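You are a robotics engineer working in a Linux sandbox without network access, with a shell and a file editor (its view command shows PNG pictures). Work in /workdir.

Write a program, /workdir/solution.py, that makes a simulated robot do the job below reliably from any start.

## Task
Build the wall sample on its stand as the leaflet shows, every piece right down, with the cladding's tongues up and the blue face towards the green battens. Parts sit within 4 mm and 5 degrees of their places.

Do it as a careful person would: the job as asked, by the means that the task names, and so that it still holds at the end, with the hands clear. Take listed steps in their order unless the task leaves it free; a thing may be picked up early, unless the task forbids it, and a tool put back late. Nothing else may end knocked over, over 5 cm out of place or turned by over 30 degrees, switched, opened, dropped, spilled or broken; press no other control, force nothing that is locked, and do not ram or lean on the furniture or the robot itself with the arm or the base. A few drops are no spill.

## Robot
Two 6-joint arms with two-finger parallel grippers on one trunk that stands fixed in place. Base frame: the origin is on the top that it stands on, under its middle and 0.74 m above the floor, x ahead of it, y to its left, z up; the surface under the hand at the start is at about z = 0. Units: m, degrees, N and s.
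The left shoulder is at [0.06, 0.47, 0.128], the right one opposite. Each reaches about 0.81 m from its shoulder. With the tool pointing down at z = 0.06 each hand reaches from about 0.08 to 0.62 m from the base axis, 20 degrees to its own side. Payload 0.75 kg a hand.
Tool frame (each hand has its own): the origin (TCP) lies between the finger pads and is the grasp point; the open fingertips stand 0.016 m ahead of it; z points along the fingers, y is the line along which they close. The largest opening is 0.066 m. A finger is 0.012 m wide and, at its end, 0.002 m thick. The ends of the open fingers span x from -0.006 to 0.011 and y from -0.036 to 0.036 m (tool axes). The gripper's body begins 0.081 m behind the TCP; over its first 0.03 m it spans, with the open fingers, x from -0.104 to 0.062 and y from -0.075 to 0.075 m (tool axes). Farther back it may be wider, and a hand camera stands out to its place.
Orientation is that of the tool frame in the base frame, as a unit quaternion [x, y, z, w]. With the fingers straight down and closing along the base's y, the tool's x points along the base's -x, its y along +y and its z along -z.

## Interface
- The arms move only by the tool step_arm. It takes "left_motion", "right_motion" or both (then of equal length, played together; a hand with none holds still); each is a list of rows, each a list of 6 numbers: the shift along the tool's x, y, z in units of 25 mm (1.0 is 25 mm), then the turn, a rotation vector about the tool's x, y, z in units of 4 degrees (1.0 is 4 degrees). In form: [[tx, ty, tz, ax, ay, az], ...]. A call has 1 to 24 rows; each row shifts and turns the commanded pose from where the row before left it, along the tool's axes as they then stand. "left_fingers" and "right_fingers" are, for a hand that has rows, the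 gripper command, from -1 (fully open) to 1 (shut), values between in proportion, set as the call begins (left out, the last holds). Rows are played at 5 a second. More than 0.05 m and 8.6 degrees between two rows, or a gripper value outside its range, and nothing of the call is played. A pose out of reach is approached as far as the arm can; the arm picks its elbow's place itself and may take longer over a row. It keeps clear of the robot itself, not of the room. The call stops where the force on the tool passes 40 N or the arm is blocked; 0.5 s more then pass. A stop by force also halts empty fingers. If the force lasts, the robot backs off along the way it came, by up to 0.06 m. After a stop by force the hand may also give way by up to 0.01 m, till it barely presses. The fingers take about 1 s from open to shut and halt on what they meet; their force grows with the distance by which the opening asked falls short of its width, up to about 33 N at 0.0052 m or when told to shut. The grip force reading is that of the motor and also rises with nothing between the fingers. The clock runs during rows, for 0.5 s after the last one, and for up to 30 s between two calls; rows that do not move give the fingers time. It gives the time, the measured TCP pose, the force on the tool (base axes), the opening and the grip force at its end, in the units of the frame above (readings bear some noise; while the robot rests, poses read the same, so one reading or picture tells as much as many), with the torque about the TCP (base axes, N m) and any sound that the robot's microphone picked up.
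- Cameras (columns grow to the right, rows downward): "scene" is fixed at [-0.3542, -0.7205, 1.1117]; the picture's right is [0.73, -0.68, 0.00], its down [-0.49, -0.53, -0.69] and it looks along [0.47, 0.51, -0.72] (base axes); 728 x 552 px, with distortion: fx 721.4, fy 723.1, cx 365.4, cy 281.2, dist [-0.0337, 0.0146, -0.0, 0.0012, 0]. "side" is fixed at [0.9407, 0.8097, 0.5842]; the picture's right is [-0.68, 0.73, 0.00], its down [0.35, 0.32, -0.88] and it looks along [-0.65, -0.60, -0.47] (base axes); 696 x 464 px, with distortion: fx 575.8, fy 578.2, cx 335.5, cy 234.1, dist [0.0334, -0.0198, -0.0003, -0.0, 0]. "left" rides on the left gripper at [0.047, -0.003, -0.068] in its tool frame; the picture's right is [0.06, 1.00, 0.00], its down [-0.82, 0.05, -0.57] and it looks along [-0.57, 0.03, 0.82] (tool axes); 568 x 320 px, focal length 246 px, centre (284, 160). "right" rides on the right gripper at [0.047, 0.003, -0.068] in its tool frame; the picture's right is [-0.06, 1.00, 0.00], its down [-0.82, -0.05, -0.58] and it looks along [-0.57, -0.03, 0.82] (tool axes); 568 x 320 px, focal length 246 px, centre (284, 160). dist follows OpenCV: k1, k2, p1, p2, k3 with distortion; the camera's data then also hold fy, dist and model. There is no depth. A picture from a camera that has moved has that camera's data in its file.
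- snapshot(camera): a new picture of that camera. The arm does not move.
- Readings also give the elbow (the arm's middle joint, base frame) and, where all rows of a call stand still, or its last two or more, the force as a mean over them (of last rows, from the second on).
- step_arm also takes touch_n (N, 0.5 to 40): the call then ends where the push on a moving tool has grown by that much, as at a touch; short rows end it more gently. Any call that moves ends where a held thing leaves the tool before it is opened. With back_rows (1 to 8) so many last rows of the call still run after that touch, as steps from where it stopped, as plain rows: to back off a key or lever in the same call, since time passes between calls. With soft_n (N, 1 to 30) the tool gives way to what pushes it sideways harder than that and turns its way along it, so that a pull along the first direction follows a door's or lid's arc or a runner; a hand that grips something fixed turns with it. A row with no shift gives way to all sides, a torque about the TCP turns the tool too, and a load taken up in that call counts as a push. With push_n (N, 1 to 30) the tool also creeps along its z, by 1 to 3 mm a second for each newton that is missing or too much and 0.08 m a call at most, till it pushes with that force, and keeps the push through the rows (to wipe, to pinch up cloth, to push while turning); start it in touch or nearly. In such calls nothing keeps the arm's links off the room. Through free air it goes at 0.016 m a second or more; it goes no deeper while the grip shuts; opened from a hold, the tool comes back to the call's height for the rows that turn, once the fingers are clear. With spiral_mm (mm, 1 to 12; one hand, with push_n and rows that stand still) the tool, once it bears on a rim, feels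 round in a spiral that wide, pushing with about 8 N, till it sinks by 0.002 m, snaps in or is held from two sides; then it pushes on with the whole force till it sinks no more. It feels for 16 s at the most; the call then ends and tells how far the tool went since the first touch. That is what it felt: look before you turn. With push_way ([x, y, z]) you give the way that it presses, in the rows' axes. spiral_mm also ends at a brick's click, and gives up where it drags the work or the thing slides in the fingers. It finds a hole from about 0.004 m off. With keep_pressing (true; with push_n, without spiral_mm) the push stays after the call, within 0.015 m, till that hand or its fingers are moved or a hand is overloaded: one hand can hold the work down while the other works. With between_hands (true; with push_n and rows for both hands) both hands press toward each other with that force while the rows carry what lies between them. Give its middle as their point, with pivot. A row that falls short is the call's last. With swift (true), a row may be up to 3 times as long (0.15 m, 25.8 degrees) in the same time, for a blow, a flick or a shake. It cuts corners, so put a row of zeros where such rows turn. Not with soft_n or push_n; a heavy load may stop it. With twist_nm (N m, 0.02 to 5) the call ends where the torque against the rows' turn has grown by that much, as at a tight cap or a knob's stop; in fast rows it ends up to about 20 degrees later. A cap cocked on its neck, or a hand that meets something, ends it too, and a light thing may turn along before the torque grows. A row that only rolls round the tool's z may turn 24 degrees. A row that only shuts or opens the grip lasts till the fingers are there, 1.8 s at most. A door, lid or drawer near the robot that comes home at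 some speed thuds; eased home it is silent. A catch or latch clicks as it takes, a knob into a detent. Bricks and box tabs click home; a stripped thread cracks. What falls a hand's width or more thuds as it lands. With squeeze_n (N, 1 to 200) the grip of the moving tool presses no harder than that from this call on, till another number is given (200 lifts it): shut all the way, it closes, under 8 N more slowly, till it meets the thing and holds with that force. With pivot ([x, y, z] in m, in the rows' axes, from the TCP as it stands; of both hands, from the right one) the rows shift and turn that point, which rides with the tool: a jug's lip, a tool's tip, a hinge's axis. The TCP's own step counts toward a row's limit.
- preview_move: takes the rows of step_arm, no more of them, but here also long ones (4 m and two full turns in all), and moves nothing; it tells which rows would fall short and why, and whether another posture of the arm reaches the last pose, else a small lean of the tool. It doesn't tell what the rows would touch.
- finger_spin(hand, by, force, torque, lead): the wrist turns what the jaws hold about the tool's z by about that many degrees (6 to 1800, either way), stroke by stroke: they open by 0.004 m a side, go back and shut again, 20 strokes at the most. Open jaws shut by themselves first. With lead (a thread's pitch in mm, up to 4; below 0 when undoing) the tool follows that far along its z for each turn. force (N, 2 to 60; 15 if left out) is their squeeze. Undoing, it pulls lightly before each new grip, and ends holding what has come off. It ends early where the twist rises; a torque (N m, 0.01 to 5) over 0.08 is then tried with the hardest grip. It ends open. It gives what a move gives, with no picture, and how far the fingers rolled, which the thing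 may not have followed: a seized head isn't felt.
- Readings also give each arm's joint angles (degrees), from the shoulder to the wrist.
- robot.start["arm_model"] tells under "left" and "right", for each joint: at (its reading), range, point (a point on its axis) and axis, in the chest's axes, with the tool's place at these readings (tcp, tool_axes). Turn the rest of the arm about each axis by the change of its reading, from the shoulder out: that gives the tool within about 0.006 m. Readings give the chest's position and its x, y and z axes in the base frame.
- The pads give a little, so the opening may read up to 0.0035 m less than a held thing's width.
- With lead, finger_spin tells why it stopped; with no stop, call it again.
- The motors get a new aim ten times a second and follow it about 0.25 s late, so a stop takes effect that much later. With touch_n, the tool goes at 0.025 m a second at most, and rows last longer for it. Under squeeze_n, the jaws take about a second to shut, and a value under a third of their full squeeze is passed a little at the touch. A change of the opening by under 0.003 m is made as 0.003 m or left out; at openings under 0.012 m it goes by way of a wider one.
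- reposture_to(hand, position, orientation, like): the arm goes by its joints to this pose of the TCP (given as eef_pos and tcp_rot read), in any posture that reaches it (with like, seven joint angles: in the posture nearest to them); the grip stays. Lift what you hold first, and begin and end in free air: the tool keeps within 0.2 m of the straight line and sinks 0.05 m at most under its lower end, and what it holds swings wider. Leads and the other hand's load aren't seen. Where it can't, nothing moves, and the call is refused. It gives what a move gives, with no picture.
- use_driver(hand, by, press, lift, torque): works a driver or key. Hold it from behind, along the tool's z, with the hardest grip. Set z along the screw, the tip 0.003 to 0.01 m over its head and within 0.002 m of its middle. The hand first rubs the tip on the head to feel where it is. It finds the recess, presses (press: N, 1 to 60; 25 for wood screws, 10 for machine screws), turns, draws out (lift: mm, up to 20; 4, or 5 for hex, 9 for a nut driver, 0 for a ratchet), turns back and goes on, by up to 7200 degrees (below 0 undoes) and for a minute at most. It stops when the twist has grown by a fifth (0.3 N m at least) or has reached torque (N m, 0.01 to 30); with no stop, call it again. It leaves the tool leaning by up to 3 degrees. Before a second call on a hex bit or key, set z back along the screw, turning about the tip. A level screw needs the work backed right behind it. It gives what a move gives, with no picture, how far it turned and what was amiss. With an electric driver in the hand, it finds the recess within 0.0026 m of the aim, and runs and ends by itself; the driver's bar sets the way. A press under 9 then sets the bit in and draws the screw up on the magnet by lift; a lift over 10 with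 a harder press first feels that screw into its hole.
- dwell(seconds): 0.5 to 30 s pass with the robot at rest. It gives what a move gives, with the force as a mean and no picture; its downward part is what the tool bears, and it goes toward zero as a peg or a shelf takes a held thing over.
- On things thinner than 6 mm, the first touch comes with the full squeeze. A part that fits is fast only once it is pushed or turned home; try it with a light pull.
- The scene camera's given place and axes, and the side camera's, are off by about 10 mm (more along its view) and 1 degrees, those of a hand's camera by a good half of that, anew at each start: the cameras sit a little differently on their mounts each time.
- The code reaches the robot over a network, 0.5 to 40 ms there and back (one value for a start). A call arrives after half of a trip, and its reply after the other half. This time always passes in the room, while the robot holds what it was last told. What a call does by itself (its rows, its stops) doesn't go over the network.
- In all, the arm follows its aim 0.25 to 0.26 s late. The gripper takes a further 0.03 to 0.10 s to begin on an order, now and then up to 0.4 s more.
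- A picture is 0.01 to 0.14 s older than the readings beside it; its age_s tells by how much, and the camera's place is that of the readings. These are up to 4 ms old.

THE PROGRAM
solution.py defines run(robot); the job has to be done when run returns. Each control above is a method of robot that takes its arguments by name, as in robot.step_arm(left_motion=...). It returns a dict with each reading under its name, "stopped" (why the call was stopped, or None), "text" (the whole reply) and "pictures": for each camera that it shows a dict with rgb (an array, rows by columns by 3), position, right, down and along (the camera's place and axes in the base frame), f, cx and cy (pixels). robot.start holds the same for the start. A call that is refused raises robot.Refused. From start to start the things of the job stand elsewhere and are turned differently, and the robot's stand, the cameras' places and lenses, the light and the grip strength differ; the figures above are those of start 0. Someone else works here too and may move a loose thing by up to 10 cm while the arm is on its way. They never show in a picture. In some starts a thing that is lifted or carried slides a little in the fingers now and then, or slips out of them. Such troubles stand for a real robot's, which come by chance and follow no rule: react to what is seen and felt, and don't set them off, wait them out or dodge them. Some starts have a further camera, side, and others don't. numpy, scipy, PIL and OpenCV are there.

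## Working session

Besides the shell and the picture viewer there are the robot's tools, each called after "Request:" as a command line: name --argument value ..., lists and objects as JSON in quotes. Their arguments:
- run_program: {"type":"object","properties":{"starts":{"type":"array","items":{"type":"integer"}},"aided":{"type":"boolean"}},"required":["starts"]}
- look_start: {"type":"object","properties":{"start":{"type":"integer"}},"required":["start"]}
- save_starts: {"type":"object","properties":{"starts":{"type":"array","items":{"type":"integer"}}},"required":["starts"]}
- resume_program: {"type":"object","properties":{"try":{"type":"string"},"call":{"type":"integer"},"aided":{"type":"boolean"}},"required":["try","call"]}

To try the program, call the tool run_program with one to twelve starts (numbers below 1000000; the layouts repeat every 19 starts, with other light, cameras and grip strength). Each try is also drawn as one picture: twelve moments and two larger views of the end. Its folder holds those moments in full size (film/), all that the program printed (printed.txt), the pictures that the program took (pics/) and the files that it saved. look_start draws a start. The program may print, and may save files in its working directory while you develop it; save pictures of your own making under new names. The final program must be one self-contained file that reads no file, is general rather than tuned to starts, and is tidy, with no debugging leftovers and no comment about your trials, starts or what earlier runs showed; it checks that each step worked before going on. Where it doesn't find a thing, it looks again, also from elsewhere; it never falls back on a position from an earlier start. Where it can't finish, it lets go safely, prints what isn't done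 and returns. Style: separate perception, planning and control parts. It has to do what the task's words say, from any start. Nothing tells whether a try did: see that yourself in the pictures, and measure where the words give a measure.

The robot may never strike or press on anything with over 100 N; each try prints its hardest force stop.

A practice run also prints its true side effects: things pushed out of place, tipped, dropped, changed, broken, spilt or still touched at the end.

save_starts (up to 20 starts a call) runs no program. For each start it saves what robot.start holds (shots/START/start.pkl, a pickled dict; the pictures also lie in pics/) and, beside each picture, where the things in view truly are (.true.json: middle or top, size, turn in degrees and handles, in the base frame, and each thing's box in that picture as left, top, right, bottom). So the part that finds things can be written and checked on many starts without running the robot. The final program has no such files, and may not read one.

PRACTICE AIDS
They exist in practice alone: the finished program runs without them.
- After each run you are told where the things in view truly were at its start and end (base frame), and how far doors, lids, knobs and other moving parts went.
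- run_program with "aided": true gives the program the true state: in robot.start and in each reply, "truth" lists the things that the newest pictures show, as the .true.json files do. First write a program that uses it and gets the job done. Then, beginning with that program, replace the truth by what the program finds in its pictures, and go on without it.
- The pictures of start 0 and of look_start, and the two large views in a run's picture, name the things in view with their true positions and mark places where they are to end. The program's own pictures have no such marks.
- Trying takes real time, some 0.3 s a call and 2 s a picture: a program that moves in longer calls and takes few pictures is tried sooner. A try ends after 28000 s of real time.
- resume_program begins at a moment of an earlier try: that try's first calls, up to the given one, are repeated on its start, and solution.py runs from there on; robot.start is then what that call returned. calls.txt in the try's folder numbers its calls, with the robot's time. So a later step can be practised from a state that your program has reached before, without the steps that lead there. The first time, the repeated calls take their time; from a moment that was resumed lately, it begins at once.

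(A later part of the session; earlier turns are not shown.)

```bash
cd /workdir; ls; wc -l src/*.py
```

```text
build.py
dev
pics
runs
shots
solution.py
src
start0
tmp
   243 src/10_geometry.py
   152 src/20_things.py
   140 src/30_belief.py
   211 src/35_edges.py
   117 src/40_search.py
   210 src/45_scene.py
   258 src/50_plan.py
   115 src/55_route.py
    58 src/57_view.py
   111 src/60_control.py
   228 src/65_skills.py
   163 src/70_job.py
  2006 total
```

```bash
cd /workdir; cat src/0*.py src/10_geometry.py src/20_things.py
```

```text
"""Builds the wall sample on its stand, using both arms and their hand cameras.

The file has five parts:
  models      poses, boxes, the shapes of the things and the arms' kinematics
  perception  finds the things by colour, then tracks their edges and calibrates the arms on them
  planning    grasps, regrasps on the table, viewpoints and collision-free routes
  control     moves the soft joints to where they are wanted
  job         the leaflet's steps, each one checked before the next
Lengths are in metres and angles in radians; tables of dimensions are in millimetres and degrees.
"""
from contextlib import suppress
from copy import copy
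from dataclasses import dataclass, replace
from functools import cache

import cv2
import numpy as np
from scipy.ndimage import maximum_filter
from scipy.spatial.transform import Rotation

MM = 1e-3
DEG = np.pi / 180
X, Y, Z = 0, 1, 2


# ======================================================================================
# Models
# ======================================================================================

def shift(offset):
    """Poses that only translate; like turn(), it takes whole arrays."""
    offset = np.asarray(offset, float)
    pose = np.tile(np.eye(4), offset.shape[:-1] + (1, 1))
    pose[..., :3, 3] = offset
    return pose


def turn(axis, angle):
    angle = np.asarray(angle, float)
    i, j = (axis + 1) % 3, (axis + 2) % 3
    pose = np.tile(np.eye(4), angle.shape + (1, 1))
    pose[..., i, i] = pose[..., j, j] = np.cos(angle)
    pose[..., j, i] = np.sin(angle)
    pose[..., i, j] = -np.sin(angle)
    return pose


def raised(height):
    return shift(np.multiply.outer(height, [0, 0, 1]))


def inverse(pose):
    result = np.zeros_like(pose)
    result[..., :3, :3] = pose[..., :3, :3].swapaxes(-1, -2)
    result[..., :3, 3:] = -result[..., :3, :3] @ pose[..., :3, 3:]
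    result[..., 3, 3] = 1
    return result


def transform(pose, points):
    return points @ pose[..., :3, :3].swapaxes(-1, -2) + pose[..., None, :3, 3]


def pose_of(vector):
    """The pose of six numbers: a translation, then a rotation vector."""
    pose = shift(vector[:3])
    pose[:3, :3] = cv2.Rodrigues(np.array(vector[3:], float))[0]
    return pose


def vector_of(pose):
    return np.r_[pose[:3, 3], Rotation.from_matrix(pose[:3, :3]).as_rotvec()]


def adjoint(pose):
    """Turns a small motion in the axes of pose into a twist about the base origin."""
    rotation = pose[:3, :3]
    return np.block([[rotation, np.cross(pose[:3, 3], rotation.T).T], [np.zeros((3, 3)), rotation]])


def norm(vectors):
    return np.linalg.norm(vectors, axis=-1)


def spread(mm, degrees):
    """Standard deviations of a pose, along and about its three axes."""
    return np.r_[np.broadcast_to(mm, 3) * MM, np.broadcast_to(degrees, 3) * DEG]




@dataclass
class Boxes:
    """Oriented boxes: poses (..., n, 4, 4) of their middles and half sizes (n, 3)."""
    poses: np.ndarray
    halves: np.ndarray

    @staticmethod
    def of(*limits):
        """From rows of (x0, x1, y0, y1, z0, z1) in millimetres."""
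        limits = np.reshape(limits, (-1, 3, 2)) * MM
        return Boxes(shift(limits.mean(2)), np.abs(limits[..., 1] - limits[..., 0]) / 2)

    @staticmethod
    def join(groups):
        return Boxes(np.concatenate([g.poses for g in groups], -3), np.concatenate([g.halves for g in groups]))

    def __getitem__(self, which):
        return Boxes(self.poses[..., which, :, :], self.halves[which])

    def at(self, pose):
        return Boxes(pose[..., None, :, :] @ self.poses, self.halves)

    def grown(self, margin):
        return Boxes(self.poses, self.halves + margin)

    def corners(self):
        return transform(self.poses, CORNERS * self.halves[:, None])

    def bottom(self):
        depth = (np.abs(self.poses[..., 2, :3]) * self.halves).sum(-1)
        return (self.poses[..., 2, 3] - depth).min(-1)

    def top(self):
        return self.corners()[..., 2].max((-1, -2))

    def edges(self):
        pairs = [(a, b) for a in range(8) for b in range(a) if bin(a ^ b).count("1") == 1]
        return self.corners()[:, pairs].reshape(-1, 2, 3)

    def local(self, points):
        """Coordinates (3, boxes, points) of points in the axes of each box."""
        to_local = inverse(self.poses).swapaxes(0, 1)[:3]
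        return to_local[..., :3] @ points.T + to_local[..., 3:]

    def distance(self, points):
        """Signed distance of each point from the nearest box, taken along that box's axes."""
        return (np.abs(self.local(points)) - self.halves.T[..., None]).max(0).min(0)

    def hide(self, eye, points):
        """Which points the boxes hide from the eye."""
        start = self.local(points)
        ray = self.local(eye[None]) - start + 1e-12
        middle, reach = -start / ray, self.halves.T[..., None] / np.abs(ray)
        enter, leave = (middle - reach).max(0), (middle + reach).min(0)
        return ((leave > np.maximum(enter, 0)) & (enter < 1)).any(0)

    def gap(self, others, enough=0.06):
        """Least separation from the other boxes (negative in overlap), for each leading index."""
        mine = self.poses.reshape(-1, len(self.halves), 4, 4)
        outside = np.maximum(np.abs(others.local(mine[..., :3, 3].reshape(-1, 3))) - others.halves.T[..., None], 0)
        rough = np.square(outside).sum(0).reshape(len(others.halves), len(mine), len(self.halves))
        other, case, box = np.nonzero(rough < (norm(self.halves) + enough) ** 2)
        gaps = separation(inverse(others.poses)[other] @ mine[case, box], others.halves[other], self.halves[box])
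        least = np.full(len(mine), enough)
        np.minimum.at(least, case, gaps)
        return least.reshape(self.poses.shape[:-3])


def separation(poses, half_a, half_b):
    """Separating-axis distance between boxes at the origin and boxes at poses."""
    rotation, offset = poses[:, :3, :3], poses[:, :3, 3]
    size = np.abs(rotation)
    face_a = np.abs(offset) - half_a - (size * half_b[:, None]).sum(2)
    face_b = np.abs((rotation * offset[..., None]).sum(1)) - half_b - (size * half_a[..., None]).sum(1)
    i, j = [1, 2, 0], [2, 0, 1]
    across = (np.abs(offset[:, j, None] * rotation[:, i] - offset[:, i, None] * rotation[:, j])
              - half_a[:, i, None] * size[:, j] - half_a[:, j, None] * size[:, i]
              - half_b[:, None, i] * size[:, :, j] - half_b[:, None, j] * size[:, :, i])
    across = (across - 1e-6) / np.sqrt(np.maximum(1 - size ** 2, 1e-12))
    return np.maximum(np.maximum(face_a, face_b).max(1), across.max((1, 2)))


# ---- The arms ------------------------------------------------------------------------

HANDS = ("left", "right")
ELBOW = np.array([0.06, 0, 0.3])
FOREARM, WRIST_TO_TCP = 0.3, 0.2
FULL_OPENING = 0.066
JOINT_RANGE = np.array([[-62, 76], [-85, 68], [22, 156], [-150, 150], [15, 121], [-166, 166]]) * DEG
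FOLD, MOST_FOLD = np.array([0, 0, 1, 0, 0.19, 0]), 160.5 * DEG  # elbow and wrist together bring the hand to the shoulder

ARM_FOOT = Boxes.of((-100, 100, -100, 100, -128, -104), (-210, -60, -60, 60, -128, -70), (-70, 70, -70, 70, -104, 35))
UPPER_ARM = Boxes.of((-28, 28, -45, 45, 40, 270), (-28, 90, -45, 45, 270, 330))
LOWER_ARM = Boxes.of((-32, 32, -38, 38, -25, 262))
PALM = Boxes.of((-25, 25, -75, 75, -100, -72), (25, 62, -11, 11, -92, -69), (-110, -25, -27, 27, -138, -88),
                (-35, 35, -35, 35, -230, -100))
FINGER = ((-7, 10, 4.5, 6, 16), (-10, 11, 7.5, -2, 6), (-14, 14, 11, -10, -2), (-18, 18, 15, -21, -10),
          (-22, 22, 19, -32, -21), (-25, 25, 22, -50, -32), (-29, 29, 26, -72, -50))
MAST = Boxes.of((-55, 48, -48, 48, 0, 90), (-120, 25, -30, 30, 90, 330), (-260, -25, -90, 90, 330, 900))


def finger_boxes(opening):
    half = opening / 2 / MM
    return Boxes.of(*[(x0, x1, side * half, side * (half + thick), z0, z1)
                      for x0, x1, thick, z0, z1 in FINGER for side in (-1, 1)])


def hand_boxes(opening):
    return Boxes.join([finger_boxes(opening), PALM])


def link_frames(shoulder, q):
    """Frames after each joint, the last one moved on to the TCP, for joint angles (..., 6)."""
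    waist = shift(shoulder) @ turn(Z, q[..., 0])
    upper = waist @ turn(Y, q[..., 1])
    elbow = upper @ shift(ELBOW) @ turn(Y, q[..., 2])
    lower = elbow @ turn(Z, q[..., 3])
    wrist = lower @ raised(FOREARM) @ turn(Y, q[..., 4])
    return waist, upper, elbow, lower, wrist, wrist @ turn(Z, q[..., 5]) @ raised(WRIST_TO_TCP)


def joint_angles(shoulder, tool):
    """Inverse kinematics, elbow up; a pose out of reach gives an elbow outside JOINT_RANGE."""
    wrist = tool[..., :3, 3] - WRIST_TO_TCP * tool[..., :3, 2] - shoulder
    upper, crook = norm(ELBOW), np.arctan2(ELBOW[0], ELBOW[2])
    bend = np.arccos(np.clip((norm(wrist) ** 2 - upper ** 2 - FOREARM ** 2) / (2 * upper * FOREARM), -1, 1))
    lean = (np.arctan2(norm(wrist[..., :2]), wrist[..., 2])
            - np.arctan2(FOREARM * np.sin(bend), upper + FOREARM * np.cos(bend)))
    waist = np.arctan2(wrist[..., 1], wrist[..., 0])
    rest = turn(Y, -lean - bend) @ turn(Z, -waist) @ tool
    return np.stack([waist, lean - crook, bend + crook, np.arctan2(rest[..., 1, 2], rest[..., 0, 2]),
                     np.arccos(np.clip(rest[..., 2, 2], -1, 1)), np.arctan2(rest[..., 2, 1], -rest[..., 2, 0])], -1)


def mirrored(hand, q):
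    """The posture of this hand that mirrors a posture of the right one."""
    return q * [-1, 1, 1, -1, 1, -1] if hand == "left" else q


def read_pose(reply, hand):
    pose = shift(reply[f"{hand}_eef_pos"])
    pose[:3, :3] = Rotation.from_quat(reply[f"{hand}_tcp_rot"]).as_matrix()
    return pose


def camera_pose(picture):
    pose = shift(picture["position"])
    pose[:3, :3] = Rotation.from_matrix(np.c_[picture["right"], picture["down"], picture["along"]]).as_matrix()
    return pose


# ---- The things ----------------------------------------------------------------------
# Each kind is drawn upright, with the origin in the middle of its underside.

TABLE, DARK, WHITE, PINE, CEDAR, WOOL, GREEN, BROWN, BLUE = range(9)

HALF_TURN = turn(Z, np.pi)
UPRIGHT = np.eye(4)
ON_FACE = [turn(Y, np.pi / 2), turn(Y, -np.pi / 2)]
ON_SIDE = [turn(X, np.pi / 2), turn(X, -np.pi / 2)]
UPSIDE_DOWN = turn(X, np.pi)


def outline(x0, x1, y0, y1, z):
    ring = np.array([(x0, y0, z), (x1, y0, z), (x1, y1, z), (x0, y1, z)]) * MM
    return np.stack([ring, np.roll(ring, 1, 0)], 1)


def prism(half_profile, half_length):
    """The edges of a bar along y, from one half of its (x, z) profile."""
    profile = np.r_[half_profile, np.multiply(half_profile, [-1, 1])[::-1]]
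    near, far = (np.insert(profile, Y, y, 1) * MM for y in (-half_length, half_length))
    return np.concatenate([np.stack(pair, 1) for pair in ((near, far), (near, np.roll(near, 1, 0)), (far, np.roll(far, 1, 0)))])


class Kind:
    """The shape of a thing, with what the cameras and the fingers can use of it.

    colours  one for each box
    marks    outlines of slots and holes
    rests    the ways it can lie on the table
    grips    (closing axis, width, points between the pads)
    twins    the turns about its middle that leave it as it was
    bulk     further boxes that take up room but have no edges to go by
    core     for a chamfered thing, boxes that lie inside it; its marks are then all of its edges
    """

    def __init__(self, name, boxes, colours, marks=(), rests=(UPRIGHT,), grips=(), twins=(UPRIGHT, HALF_TURN), bulk=(), core=None):
        self.name, self.boxes, self.colours, self.grips = name, boxes, np.array(colours), grips
        self.solid = Boxes.join([boxes, Boxes.of(*bulk)])
        self.height, self.volume = boxes.top(), 8 * boxes.halves.prod(1).sum()
        self.middle = boxes.poses[0, :3, 3] * [0, 0, 1]
        self.twins = [shift(self.middle) @ twin @ shift(-self.middle) for twin in twins]
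        self.rests = [self.laid(rest) for rest in rests]
        self.core = core or boxes
        edges = np.concatenate(marks if core else [boxes.edges(), *marks])
        self.edges = edges[np.unique(np.c_[edges.sum(1), np.abs(edges[:, 0] - edges[:, 1])].round(5),
                                     axis=0, return_index=True)[1]]
        spots = np.array([np.roll([side, a, b], axis) for axis in (X, Y, Z) for side in (-1, 1)
                          for a in (-0.6, 0, 0.6) for b in (-0.6, 0, 0.6)])
        self.skin = transform(boxes.poses, spots * (boxes.halves[:, None] + 0.5 * MM)).reshape(-1, 3)
        self.skin_colours = np.repeat(colours, len(spots))

    def laid(self, rotation):
        """The pose with this rotation that rests on z = 0 with its middle over the origin."""
        pose = rotation @ shift(-self.middle)
        return raised(-self.solid.at(pose).bottom()) @ pose

    def same(self, a, b):
        return any(np.allclose(a @ twin, b, atol=1e-4) for twin in self.twins)

    def centre(self, pose):
        return transform(pose, self.middle[None])[..., 0, :]

    def footing(self, pose):
        """A level frame under the thing's middle, at the height of its lowest corner."""
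        return shift([*self.centre(pose)[:2], self.boxes.at(pose).bottom()])

    def lookalikes(self, pose):
        """Poses that could be taken for this one: rolled over, turned end for end or slid along its length."""
        length = self.boxes.halves[0].argmax()
        ups = np.array([(rest @ twin)[2, :3] for rest in self.rests for twin in self.twins])
        moves = [turn(length, np.pi / 2), turn(length, -np.pi / 2), turn(length, np.pi), turn(np.abs(pose[2, :3]).argmax(), np.pi),
                 shift(np.eye(3)[length] * 0.015), shift(np.eye(3)[length] * -0.015)]
        found = [pose]
        for other in pose @ shift(self.middle) @ moves @ shift(-self.middle):
            other = raised(self.boxes.at(pose).bottom() - self.boxes.at(other).bottom()) @ other
            if (ups @ other[2, :3]).max() > 0.7 and not any(self.same(other, earlier) for earlier in found):
                found.append(other)
        return found[1:]

    def propped(self, pose):
        """Poses of a lying thing with one end or both on something low."""
        across = np.cross([0, 0, 1], pose[:3, self.boxes.halves[0].argmax()])
        for angle, lift in ((12, 0), (-12, 0), (25, 0), (-25, 0), (0, 30)) if norm(across) > 0.9 else ((0, 20),):
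            tipped = shift(self.centre(pose)) @ pose_of(np.r_[0, 0, 0, across * angle * DEG]) @ shift(-self.centre(pose)) @ pose
            yield raised(lift * MM - self.boxes.at(tipped).bottom()) @ tipped

    def levelled(self, pose):
        """The nearest pose in which the thing lies flat on the table, and the angle by which it differs."""
        up = pose[2, :3]
        axis = np.sign(up) * (np.arange(3) == np.abs(up).argmax())
        angle = np.arccos(min(axis @ up, 1))
        rotation = shift(-pose[:3, 3]) @ pose @ pose_of(np.r_[0, 0, 0, np.cross(axis, up) / np.sinc(angle / np.pi)])
        return shift(self.centre(pose) * [1, 1, 0]) @ self.laid(rotation), angle


def block(x, y, z0, z1):
    return -x / 2, x / 2, -y / 2, y / 2, z0, z1


def sheet_grips(thickness, height):
    return [(X, thickness, [(0, y, height - depth) for y in (0, -18, 18) for depth in (22, 14, 7)])]


ALL_TWINS = (UPRIGHT, HALF_TURN, UPSIDE_DOWN, HALF_TURN @ UPSIDE_DOWN)
SHEET_RESTS = (UPRIGHT, ON_SIDE[0], ON_FACE[0])

PLASTER = Kind("plasterboard", Boxes.of(block(12.5, 152, 0, 120)), [WHITE], rests=SHEET_RESTS,
               grips=sheet_grips(12.5, 120), twins=ALL_TWINS)
STRAND = Kind("strand board", Boxes.of(block(15, 152, 0, 157)), [PINE], rests=SHEET_RESTS,
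              grips=sheet_grips(15, 157), twins=ALL_TWINS)
FIBRE = Kind("fibre board", Boxes.of((-11, 0, -76, 76, 0, 172), (0, 11, -76, 76, 0, 172)), [BROWN, BLUE],
             rests=(UPRIGHT, ON_SIDE[0], *ON_FACE), grips=sheet_grips(22, 172), twins=(UPRIGHT, UPSIDE_DOWN))
CLADDING = Kind("cladding board", Boxes.of(block(19, 152, 0, 40), block(6, 152, 40, 46)), [CEDAR, CEDAR],
                marks=[prism([(3.5, 6.5), (3.5, 0), (8.3, 0), (9.5, 1.2), (9.5, 38.3), (7.5, 40.3), (3, 40.3), (3, 45), (1.8, 46)], 76)],
                core=Boxes.of(block(19, 152, 1.2, 38.3), block(15, 152, 0, 40.3), block(6, 152, 40, 45), block(3.6, 152, 45, 46)),
                rests=(UPRIGHT, ON_FACE[0], ON_SIDE[0]),
                grips=[(X, 19, [(0, y, z) for y in (0, -20, 20, -32, 32, -48, 48) for z in (24, 33)]),
                       (Z, 46, [(x, y, 23) for y in (0, -40, 40) for x in (-10, 10)])])
BATTEN = Kind("batten", Boxes.of(block(25, 38, 0, 158)), [GREEN], rests=(UPRIGHT, ON_FACE[0], ON_SIDE[0]),
              grips=[(Y, 38, [(x, 0, z) for z in (140, 148, 154, 110) for x in (0, -6, 6)]),
                     (X, 25, [(0, 0, z) for z in (140, 148, 154, 110)])],
              twins=ALL_TWINS)
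INSULATION = Kind("insulation block", Boxes.of(block(58, 60.5, 0, 119.5)), [WOOL], rests=(UPRIGHT, ON_FACE[0], ON_SIDE[0]),
                  grips=[(axis, width, [(0, 0, z) for z in (108, 85)]) for axis, width in ((X, 58), (Y, 60.5))],
                  twins=ALL_TWINS)
STUD = Kind("stud", Boxes.of(block(58, 45, 0, 120), block(30, 16, 120, 146)), [PINE, PINE],
            rests=(UPRIGHT, ON_FACE[0], ON_SIDE[0]),
            grips=[(Y, 16, [(0, 0, 139), (0, 0, 142)]), (X, 30, [(0, 0, 139), (0, 0, 142)]),
                   (Y, 45, [(0, 0, 105), (0, 0, 80)]), (X, 58, [(0, 0, 105), (0, 0, 80)])])
PLATE = Kind("top plate", Boxes.of(block(58, 152, 0, 30)), [PINE],
             marks=[outline(-16, 16, 44.5 * s, 62 * s, z) for s in (-1, 1) for z in (0, 30)],
             rests=(UPRIGHT, ON_FACE[0], ON_SIDE[0]),
             grips=[(X, 58, [(0, y, z) for z in (21, 28) for y in (0, -20, 20, -45, 45)]), (Z, 30, [(0, y, 15) for y in (0, -30, 30)])],
             twins=ALL_TWINS)

STAND = Kind("stand",
             Boxes.of(block(230, 200, 0, 33.7), (-53, 5, -76, 76, 33.7, 64),
                      *[(-39, -9, 45.5 * s, 61.5 * s, 64, 80) for s in (-1, 1)],
                      *[(61.4, 87.1, 66.3 * s, 79.5 * s, 33.7, 158) for s in (-1, 1)]),
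             [PINE] * 6,
             marks=[outline(x0, x1, -76.6, 76.6, 33.7) for x0, x1 in ((-90.3, -76), (-72.3, -56.5), (8.5, 31.5))]
             + [outline(34.8, 60.5, 25.1 * s, 64.2 * s, 33.7) for s in (-1, 1)], twins=(UPRIGHT,))
RACK = Kind("rack", Boxes.of(block(250, 190, 0, 24)), [DARK])
RACK_FLOOR = 6 * MM
RACK_SLOTS = [side @ shift([x * MM, 0, RACK_FLOOR]) for side in (UPRIGHT, HALF_TURN) for x in (95, 35, -25)]
RACK_POCKETS = [shift([x * MM, y * MM, RACK_FLOOR]) @ turn(Z, yaw) for x in (-90, 90) for y in (-45, 45) for yaw in (0, np.pi / 2)]
LEAFLET = Kind("leaflet", Boxes.of((-210, 210, 0, 4, 2, 299)).at(shift([0, -0.094, 0]) @ turn(X, -27 * DEG)), [WHITE],
               twins=(UPRIGHT,), bulk=[(-208, 208, z / 2 - 86, 97 - z / 6, z - 30, z) for z in range(30, 241, 30)])
SHEETS = (FIBRE, STRAND, PLASTER)

cat: 'src/0*.py': No such file or directory
```

```bash
cd /workdir; cat src/30_belief.py src/35_edges.py
```

```text
# ======================================================================================
# Perception
# ======================================================================================

class Belief:
    """One Gaussian over everything that is uncertain: arm errors and the poses of things."""

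    def __init__(self):
        self.mean, self.cov = np.zeros(0), np.zeros((0, 0))

    def add(self, sigma):
        slot = len(self.mean) + np.arange(len(sigma))
        self.mean, self.cov = np.pad(self.mean, (0, len(sigma))), np.pad(self.cov, (0, len(sigma)))
        self.fade(slot, sigma)
        return slot

    def drop(self, slot):
        """Takes back the numbers that were added last."""
        self.mean, self.cov = self.mean[:slot[0]], self.cov[:slot[0], :slot[0]]

    def fade(self, slot, sigma, keep=0.0):
        """Keeps a share of what is known of these numbers and adds new uncertainty."""
        self.mean[slot] *= keep
        self.cov[slot] *= keep
        self.cov[:, slot] *= keep
        self.cov[slot, slot] += np.square(sigma)


class ArmModel:
    """Where an arm and its camera truly are, given the joint angles that its motors read."""

    OFFSET = np.array([1.5, 1.2, 1.2, 2.5, 2.5, 2.5]) * DEG
    DRIFT = np.array([0.07, 0.07, 0.1, 0.12, 0.12, 0.1]) * DEG
    LOAD_FLEX = np.array([0, 0.1, 0.2, 0.2, 0.2, 0.1]) * DEG
    BASE = np.array([1.5, 1.5, 1.0]) * MM
    MOUNT = spread(5, 0.7)

    def __init__(self, start, hand, belief):
        self.hand, self.belief = hand, belief
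        self.shoulder = np.add(start["arm_model"][hand]["point"][1], start["chest position"])
        self.range = np.sort(mirrored(hand, JOINT_RANGE.T), 0)
        self.nominal_mount = inverse(read_pose(start, hand)) @ camera_pose(start["pictures"][hand])
        self.offset, self.drift, self.base, self.mount = map(belief.add, (self.OFFSET, self.DRIFT, self.BASE, self.MOUNT))
        self.read(start)
        self.seen_at, self.table_shade = self.q, None
        self.troubles = []  # postures in which a step went wrong

    def read(self, reply):
        self.q = joint_angles(self.shoulder, read_pose(reply, self.hand))
        self.opening = reply[f"{self.hand}_gripper_width"]

    def errors(self):
        mean = self.belief.mean
        return self.shoulder + mean[self.base], mean[self.offset] + mean[self.drift]

    def frames(self, q=None):
        shoulder, offset = self.errors()
        return link_frames(shoulder, (self.q if q is None else q) + offset)

    def pose(self, q=None):
        return self.frames(q)[-1]

    def camera_mount(self):
        return self.nominal_mount @ pose_of(self.belief.mean[self.mount])

    def solve(self, tool):
        """The joint readings at which the tool truly has this pose."""
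        shoulder, offset = self.errors()
        return joint_angles(shoulder, tool) - offset

    def slack(self, q):
        """How far the nearest joint is from the end of its range."""
        return np.minimum(np.minimum(q - self.range[0], self.range[1] - q).min(-1), MOST_FOLD - q @ FOLD)

    def links(self, q=None):
        frames = self.frames(q)
        return Boxes.join([UPPER_ARM.at(frames[1]), LOWER_ARM.at(frames[3])])

    def foot(self):
        return ARM_FOOT.at(shift(self.shoulder))

    def boxes(self, q=None):
        return Boxes.join([self.links(q), hand_boxes(self.opening).at(self.pose(q))])

    def jacobian(self, q=None):
        """The twist of the tool for a change of each uncertain number."""
        result = np.zeros((6, len(self.belief.mean)))
        axes = [adjoint(frame)[:, 3 + axis] for frame, axis in zip(self.frames(q), (Z, Y, Y, Z, Y, Z))]
        result[:, self.offset] = result[:, self.drift] = np.transpose(axes)
        result[:3, self.base] = np.eye(3)
        return result

    def moved_to(self, q):
        """The part of the error that depends on posture fades as the posture changes."""
        keep = np.exp(-norm(q - self.seen_at) / 0.6)
        self.belief.fade(self.drift, self.DRIFT * np.sqrt(1 - keep ** 2), keep)
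        self.seen_at = q

    def load_changed(self):
        self.belief.fade(self.drift, self.LOAD_FLEX, 0.5)


class Body:
    """A thing whose pose is tracked, on the table or relative to a carrier (a hand or the stand)."""

    def __init__(self, kind, belief, pose, sigma):
        self.kind, self.belief = kind, belief
        self.slot = belief.add(sigma)
        self.put(pose, sigma)

    def put(self, pose, sigma, carrier=None, pivot=None):
        """Starts afresh from this pose; sigma holds in the axes of pivot (the thing's footing if left out)."""
        pivot = self.kind.footing(pose) if pivot is None else pivot
        self.carrier = carrier
        self.pivot = pivot if carrier is None else inverse(carrier.pose()) @ pivot
        self.rest = inverse(pivot) @ pose
        self.belief.fade(self.slot, sigma)

    def frame(self):
        local = self.pivot @ pose_of(self.belief.mean[self.slot])
        return local if self.carrier is None else self.carrier.pose() @ local

    def pose(self):
        return self.frame() @ self.rest

    def on_carrier(self):
        return inverse(self.carrier.pose()) @ self.pose()

    def boxes(self):
        return self.kind.solid.at(self.pose())

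    def jacobian(self):
        result = np.zeros((6, len(self.belief.mean))) if self.carrier is None else self.carrier.jacobian()
        result[:, self.slot] = adjoint(self.frame())
        return result

    def loosen(self, sigma):
        self.belief.fade(self.slot, sigma, 1.0)


# ---- Pictures and edges --------------------------------------------------------------

FINGER_OUTLINE = np.array([(x, y, z) for x0, x1, thick, z in ((-6.5, 8.5, 3, 17), (-23, 23, 19, -32), (-29, 29, 26, -50))
                           for x in (x0, x1) for y in (-0.3, thick)]) * MM
SAMPLE_SPACING = 8


class View:
    """A hand camera's picture, with the postures that both arms had when it was taken."""

    def __init__(self, picture, arm, other):
        self.arm, self.opening = arm, arm.opening
        self.q = joint_angles(arm.shoulder, camera_pose(picture) @ inverse(arm.nominal_mount))
        self.robot = Boxes.join([other.boxes().grown(0.003), other.foot(), arm.foot(), arm.links(), MAST])
        self.lens = np.array([[picture["f"], 0, picture["cx"] - 0.5],
                              [0, picture.get("fy", picture["f"]), picture["cy"] - 0.5], [0, 0, 1]])
        rgb = picture["rgb"]
        if "dist" in picture:
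            rgb = cv2.undistort(rgb, self.lens, np.array(picture["dist"], float))
        self.image = cv2.GaussianBlur(rgb.astype(np.float32) / 255, (0, 0), 0.5)
        self.refresh()

    def refresh(self):
        """Takes on the present calibration."""
        mount = self.arm.camera_mount()
        self.camera = self.arm.pose(self.q) @ mount
        covered = np.zeros(self.image.shape[:2], np.uint8)
        for side in (-1, 1):
            finger = (FINGER_OUTLINE + [0, self.opening / 2, 0]) * [1, side, 1]
            cv2.fillConvexPoly(covered, cv2.convexHull(self.pixels(transform(inverse(mount), finger)).astype(np.int32)), 1)
        self.usable = cv2.dilate(covered, np.ones((9, 9), np.uint8), borderType=cv2.BORDER_CONSTANT, borderValue=1) == 0

    def jacobian(self):
        result = self.arm.jacobian(self.q)
        result[:, self.arm.mount] = adjoint(self.arm.pose(self.q) @ self.arm.camera_mount())
        return result

    def pixels(self, local):
        return (local / np.maximum(local[:, 2:], 0.005)) @ self.lens[:2].T

    def locate(self, points, occluders):
        """Pixels of points in the base frame, and which of them are in plain sight."""
        pixels = self.pixels(transform(inverse(self.camera), points))
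        columns, rows = np.clip(pixels.round(), 0, np.array(self.usable.shape[::-1]) - 1).astype(int).T
        seen = self.usable[rows, columns] & ((points - self.camera[:3, 3]) @ self.camera[:3, 2] > 0.02)
        if seen.any():
            seen[seen] = ~Boxes.join([occluders, self.robot]).hide(self.camera[:3, 3], points[seen])
        return pixels, seen

    def share_seen(self, kind, pose, occluders):
        """How much of a thing is in sight, weighted by its nearness."""
        return self.locate(transform(pose, kind.skin), occluders)[1].mean() / norm(kind.centre(pose) - self.camera[:3, 3])

    def shades_at(self, points, occluders):
        pixels, seen = self.locate(points, occluders)
        columns, rows = pixels[seen].round().astype(int).T
        return shades(self.image[rows, columns]), seen

    def clear_of_robot(self):
        """The pixels that show neither fingers nor the rest of the robot."""
        covered = np.zeros(self.image.shape[:2], np.uint8)
        for corners in transform(inverse(self.camera), self.robot.corners()):
            if corners[:, 2].min() > 0.01:
                cv2.fillConvexPoly(covered, cv2.convexHull(self.pixels(corners).astype(np.int32)), 1)
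        return self.usable & (covered == 0)


@dataclass
class EdgeSamples:
    """Short pieces of a thing's edges as a view should show them."""
    pixels: np.ndarray
    along: np.ndarray   # half of each piece, in pixels
    normal: np.ndarray  # one step across it: a pixel, or more from so near that the model's flaws show
    slope: np.ndarray   # steps across the edge for a small motion of the thing, in its own axes
    weight: np.ndarray  # inverse variance of a piece that is found


def edge_samples(view, kind, pose, occluders):
    eye = transform(inverse(pose), view.camera[None, :3, 3])[0]
    rays = kind.edges - eye
    depth, focal = norm(rays), view.lens[0, 0]
    angle = norm(rays[:, 0] / depth[:, :1] - rays[:, 1] / depth[:, 1:])
    count = np.minimum(np.round(angle * focal / SAMPLE_SPACING), 40).astype(int)
    edge = np.repeat(np.arange(len(count)), count)
    share = (np.arange(len(edge)) - (np.cumsum(count) - count)[edge] + np.array([[0.15], [0.85]])) / count[edge]
    share = share * depth[edge, 0] / (share * depth[edge, 0] + (1 - share) * depth[edge, 1])
    ends = kind.edges[edge, 0] + share[..., None] * (kind.edges[edge, 1] - kind.edges[edge, 0])

    solid = Boxes.join([occluders, kind.core.at(pose)]).grown(-0.3 * MM)
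    pixels, seen = view.locate(transform(pose, ends.reshape(-1, 3)), solid)
    seen = seen.reshape(2, -1).all(0)
    pixels, points, edge = pixels.reshape(2, -1, 2)[:, seen], ends.mean(0)[seen], edge[seen]
    along, pixels = (pixels[1] - pixels[0]) / 2, pixels.mean(0)
    tangent = along / norm(along)[:, None]
    normal = tangent[:, ::-1] * [-1, 1]

    to_camera = inverse(view.camera) @ pose
    local = transform(to_camera, points)
    push = focal / local[:, 2:] * np.c_[normal, -(normal * local[:, :2]).sum(1) / local[:, 2]] @ to_camera[:3, :3]

    step = np.maximum(0.5 * MM * norm(push), 1)[:, None]
    push /= step
    across, lengthwise = (np.abs(axis @ pixels.T - (axis * pixels).sum(1)[:, None]) for axis in (normal / step, tangent))
    crowded = ((across < 2.5) & (lengthwise < 0.75 * SAMPLE_SPACING) & (np.abs(tangent @ tangent.T) > 0.9)
               & (edge[:, None] != edge)).any(1)
    shared = 0.2 ** 2 + (0.3 * MM * norm(push)) ** 2 + 0.6 ** 2 * crowded
    weight = 1 / (0.3 ** 2 + shared * np.bincount(edge, minlength=1)[edge])
    return EdgeSamples(pixels, along, normal * step, np.c_[push, np.cross(points, push)], weight)


def edge_peaks(image, samples, radius):
    """For each sample, the offsets across it at which the picture has its clearest edges, and their clarity."""
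    steps = np.arange(-radius - 1, radius + 2)
    grid = (samples.pixels[:, None, None] + steps[:, None, None] * samples.normal[:, None, None]
            + np.linspace(-1, 1, 5)[:, None] * samples.along[:, None, None]).astype(np.float32)
    profile = cv2.remap(image, grid.reshape(len(grid), -1, 2), None, cv2.INTER_LINEAR, borderMode=cv2.BORDER_REPLICATE)
    profile = np.ascontiguousarray(profile.reshape(len(grid), len(steps), 5, 3).transpose(2, 3, 0, 1)).mean(0)
    step = np.sqrt(np.square(profile[..., 2:] - profile[..., :-2]).sum(0))
    contrast = step / ((profile[..., 2:] + profile[..., :-2]).mean(0) / 2 + 0.15)
    before, after = np.roll(step, 1, 1), np.roll(step, -1, 1)
    peak = (step > before) & (step >= after)
    peak[:, [0, -1]] = False
    fraction = np.clip(0.5 * (after - before) / np.maximum(2 * step - after - before, 1e-6), -0.5, 0.5)
    clarity = peak * contrast ** 2 / (contrast ** 2 + 0.18 ** 2)
    clearest = np.arange(len(grid))[:, None], np.argsort(-clarity, 1)[:, :3 + radius // 4]
    return (steps[1:-1] + fraction)[clearest].astype(np.float32), clarity[clearest]


def nearest_peaks(offsets, clarity, expected, width):
    """The peak that best fits each expected offset (..., n), and how well it does."""
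    merit = np.log(clarity + 1e-9) - np.square(offsets - expected[..., None].astype(np.float32)) / (2 * width ** 2)
    best = merit.argmax(-1)
    return offsets[np.arange(len(offsets)), best], np.exp(np.take_along_axis(merit, best[..., None], -1)[..., 0])


def best_motion(slope, offsets, clarity, weight, rng):
    """The motion that lays most samples on edges, in units of the prior's spread."""
    radius = int(np.abs(offsets).max()) + 6
    reach = np.linalg.svd(slope, compute_uv=False) / np.sqrt(len(slope))
    tries = rng.normal(size=(int(min(40 * np.prod(np.maximum(reach / 1.2, 1)), 12000)), 6))
    tries[0] = 0
    if len(tries) > 40:
        some = np.arange(0, len(slope), 1 + len(slope) // 250)
        field = nearest_peaks(offsets[some], clarity[some], np.arange(-radius, radius + 1)[:, None], 2.2)[1]
        cells = np.clip(np.rint(tries @ slope[some].T).astype(int) + radius, 0, 2 * radius)
        tries = tries[np.argsort(0.5 * (tries ** 2).sum(1) - field[cells, np.arange(len(some))].sum(1))[:40]]
    motions = tries[:40 if reach[0] > 1.2 else 6]
    for width in (2.5, 1.8, 1.3, 1.0, 1.0):
        found, merit = nearest_peaks(offsets, clarity, motions @ slope.T, width)
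        pull = (merit * weight / width ** 2)[..., None] * slope
        motions = np.linalg.solve(slope.T @ pull + np.eye(6), (found[:, None] @ pull).swapaxes(1, 2))[..., 0]
    return motions[np.argmax(merit.sum(1) - (motions ** 2).sum(1))]


@dataclass
class Fit:
    """A pose that lays a thing's edges on those of pictures."""
    pose: np.ndarray
    count: int = 0                  # edge samples in sight
    quality: float = 0.0            # how well they lie on edges, from 0 to 1
    information: np.ndarray = None  # normal equations for a motion in the thing's own axes
    gradient: np.ndarray = None


def fit_pose(views, kind, expected, cov, occluders, rng):
    """Searches around the expected pose, as far as its covariance (in its own axes) allows."""
    values, axes = np.linalg.eigh(cov)
    root = axes * np.sqrt(np.maximum(values, 1e-12))
    pose = expected
    for scale in (1.0, 0.2, 0.0):
        sampled = [(view, edge_samples(view, kind, pose, occluders)) for view in views]
        sampled = [(view, samples) for view, samples in sampled if len(samples.weight)]
        if sum(len(samples.weight) for _, samples in sampled) < 8:
            return Fit(expected)
        slope = np.concatenate([samples.slope for _, samples in sampled])
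        weight = np.concatenate([samples.weight for _, samples in sampled])
        radius = int(min(4 + 2.5 * scale * np.percentile(norm(slope @ root), 90), 44))
        offsets, clarity = map(np.concatenate, zip(*[edge_peaks(view.image, samples, radius) for view, samples in sampled]))
        if scale == 1:
            pose = pose @ pose_of(root @ best_motion(slope @ root, offsets, clarity, weight, rng))
        elif scale:
            prior, motion = np.linalg.solve(root, vector_of(inverse(pose) @ expected)), np.zeros(6)
            for width in (2.0, 1.4, 1.0, 1.0):
                found, merit = nearest_peaks(offsets, clarity, slope @ root @ motion, width)
                pull = (merit * weight)[:, None] * slope @ root
                motion = np.linalg.solve(pull.T @ slope @ root + np.eye(6), pull.T @ found + prior)
            pose = pose @ pose_of(root @ motion)
    found, merit = nearest_peaks(offsets, clarity, np.zeros(len(weight)), 1.0)
    pull = (merit * weight)[:, None] * slope
    return Fit(pose, len(merit), merit.mean(), pull.T @ slope, pull.T @ found)


def relative_jacobian(view, body):
    """The body's motion against the camera, in the body's axes, for a change of each uncertain number."""
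    return adjoint(inverse(body.pose())) @ (body.jacobian() - view.jacobian())


def absorb(belief, view, body, fit):
    """Iterated Kalman update with the pose that the fit gives the body relative to the camera."""
    seen, prior = inverse(view.camera) @ fit.pose, belief.mean.copy()
    for _ in range(3):
        slope = relative_jacobian(view, body)
        camera = view.arm.pose(view.q) @ view.arm.camera_mount()
        miss = vector_of(inverse(camera @ seen) @ body.pose()) + slope @ (prior - belief.mean)
        gain = belief.cov @ slope.T @ np.linalg.inv(np.eye(6) + fit.information @ slope @ belief.cov @ slope.T)
        belief.mean = prior + gain @ (fit.gradient - fit.information @ miss)
    belief.cov -= gain @ fit.information @ slope @ belief.cov
    belief.cov = (belief.cov + belief.cov.T) / 2
    view.refresh()
```

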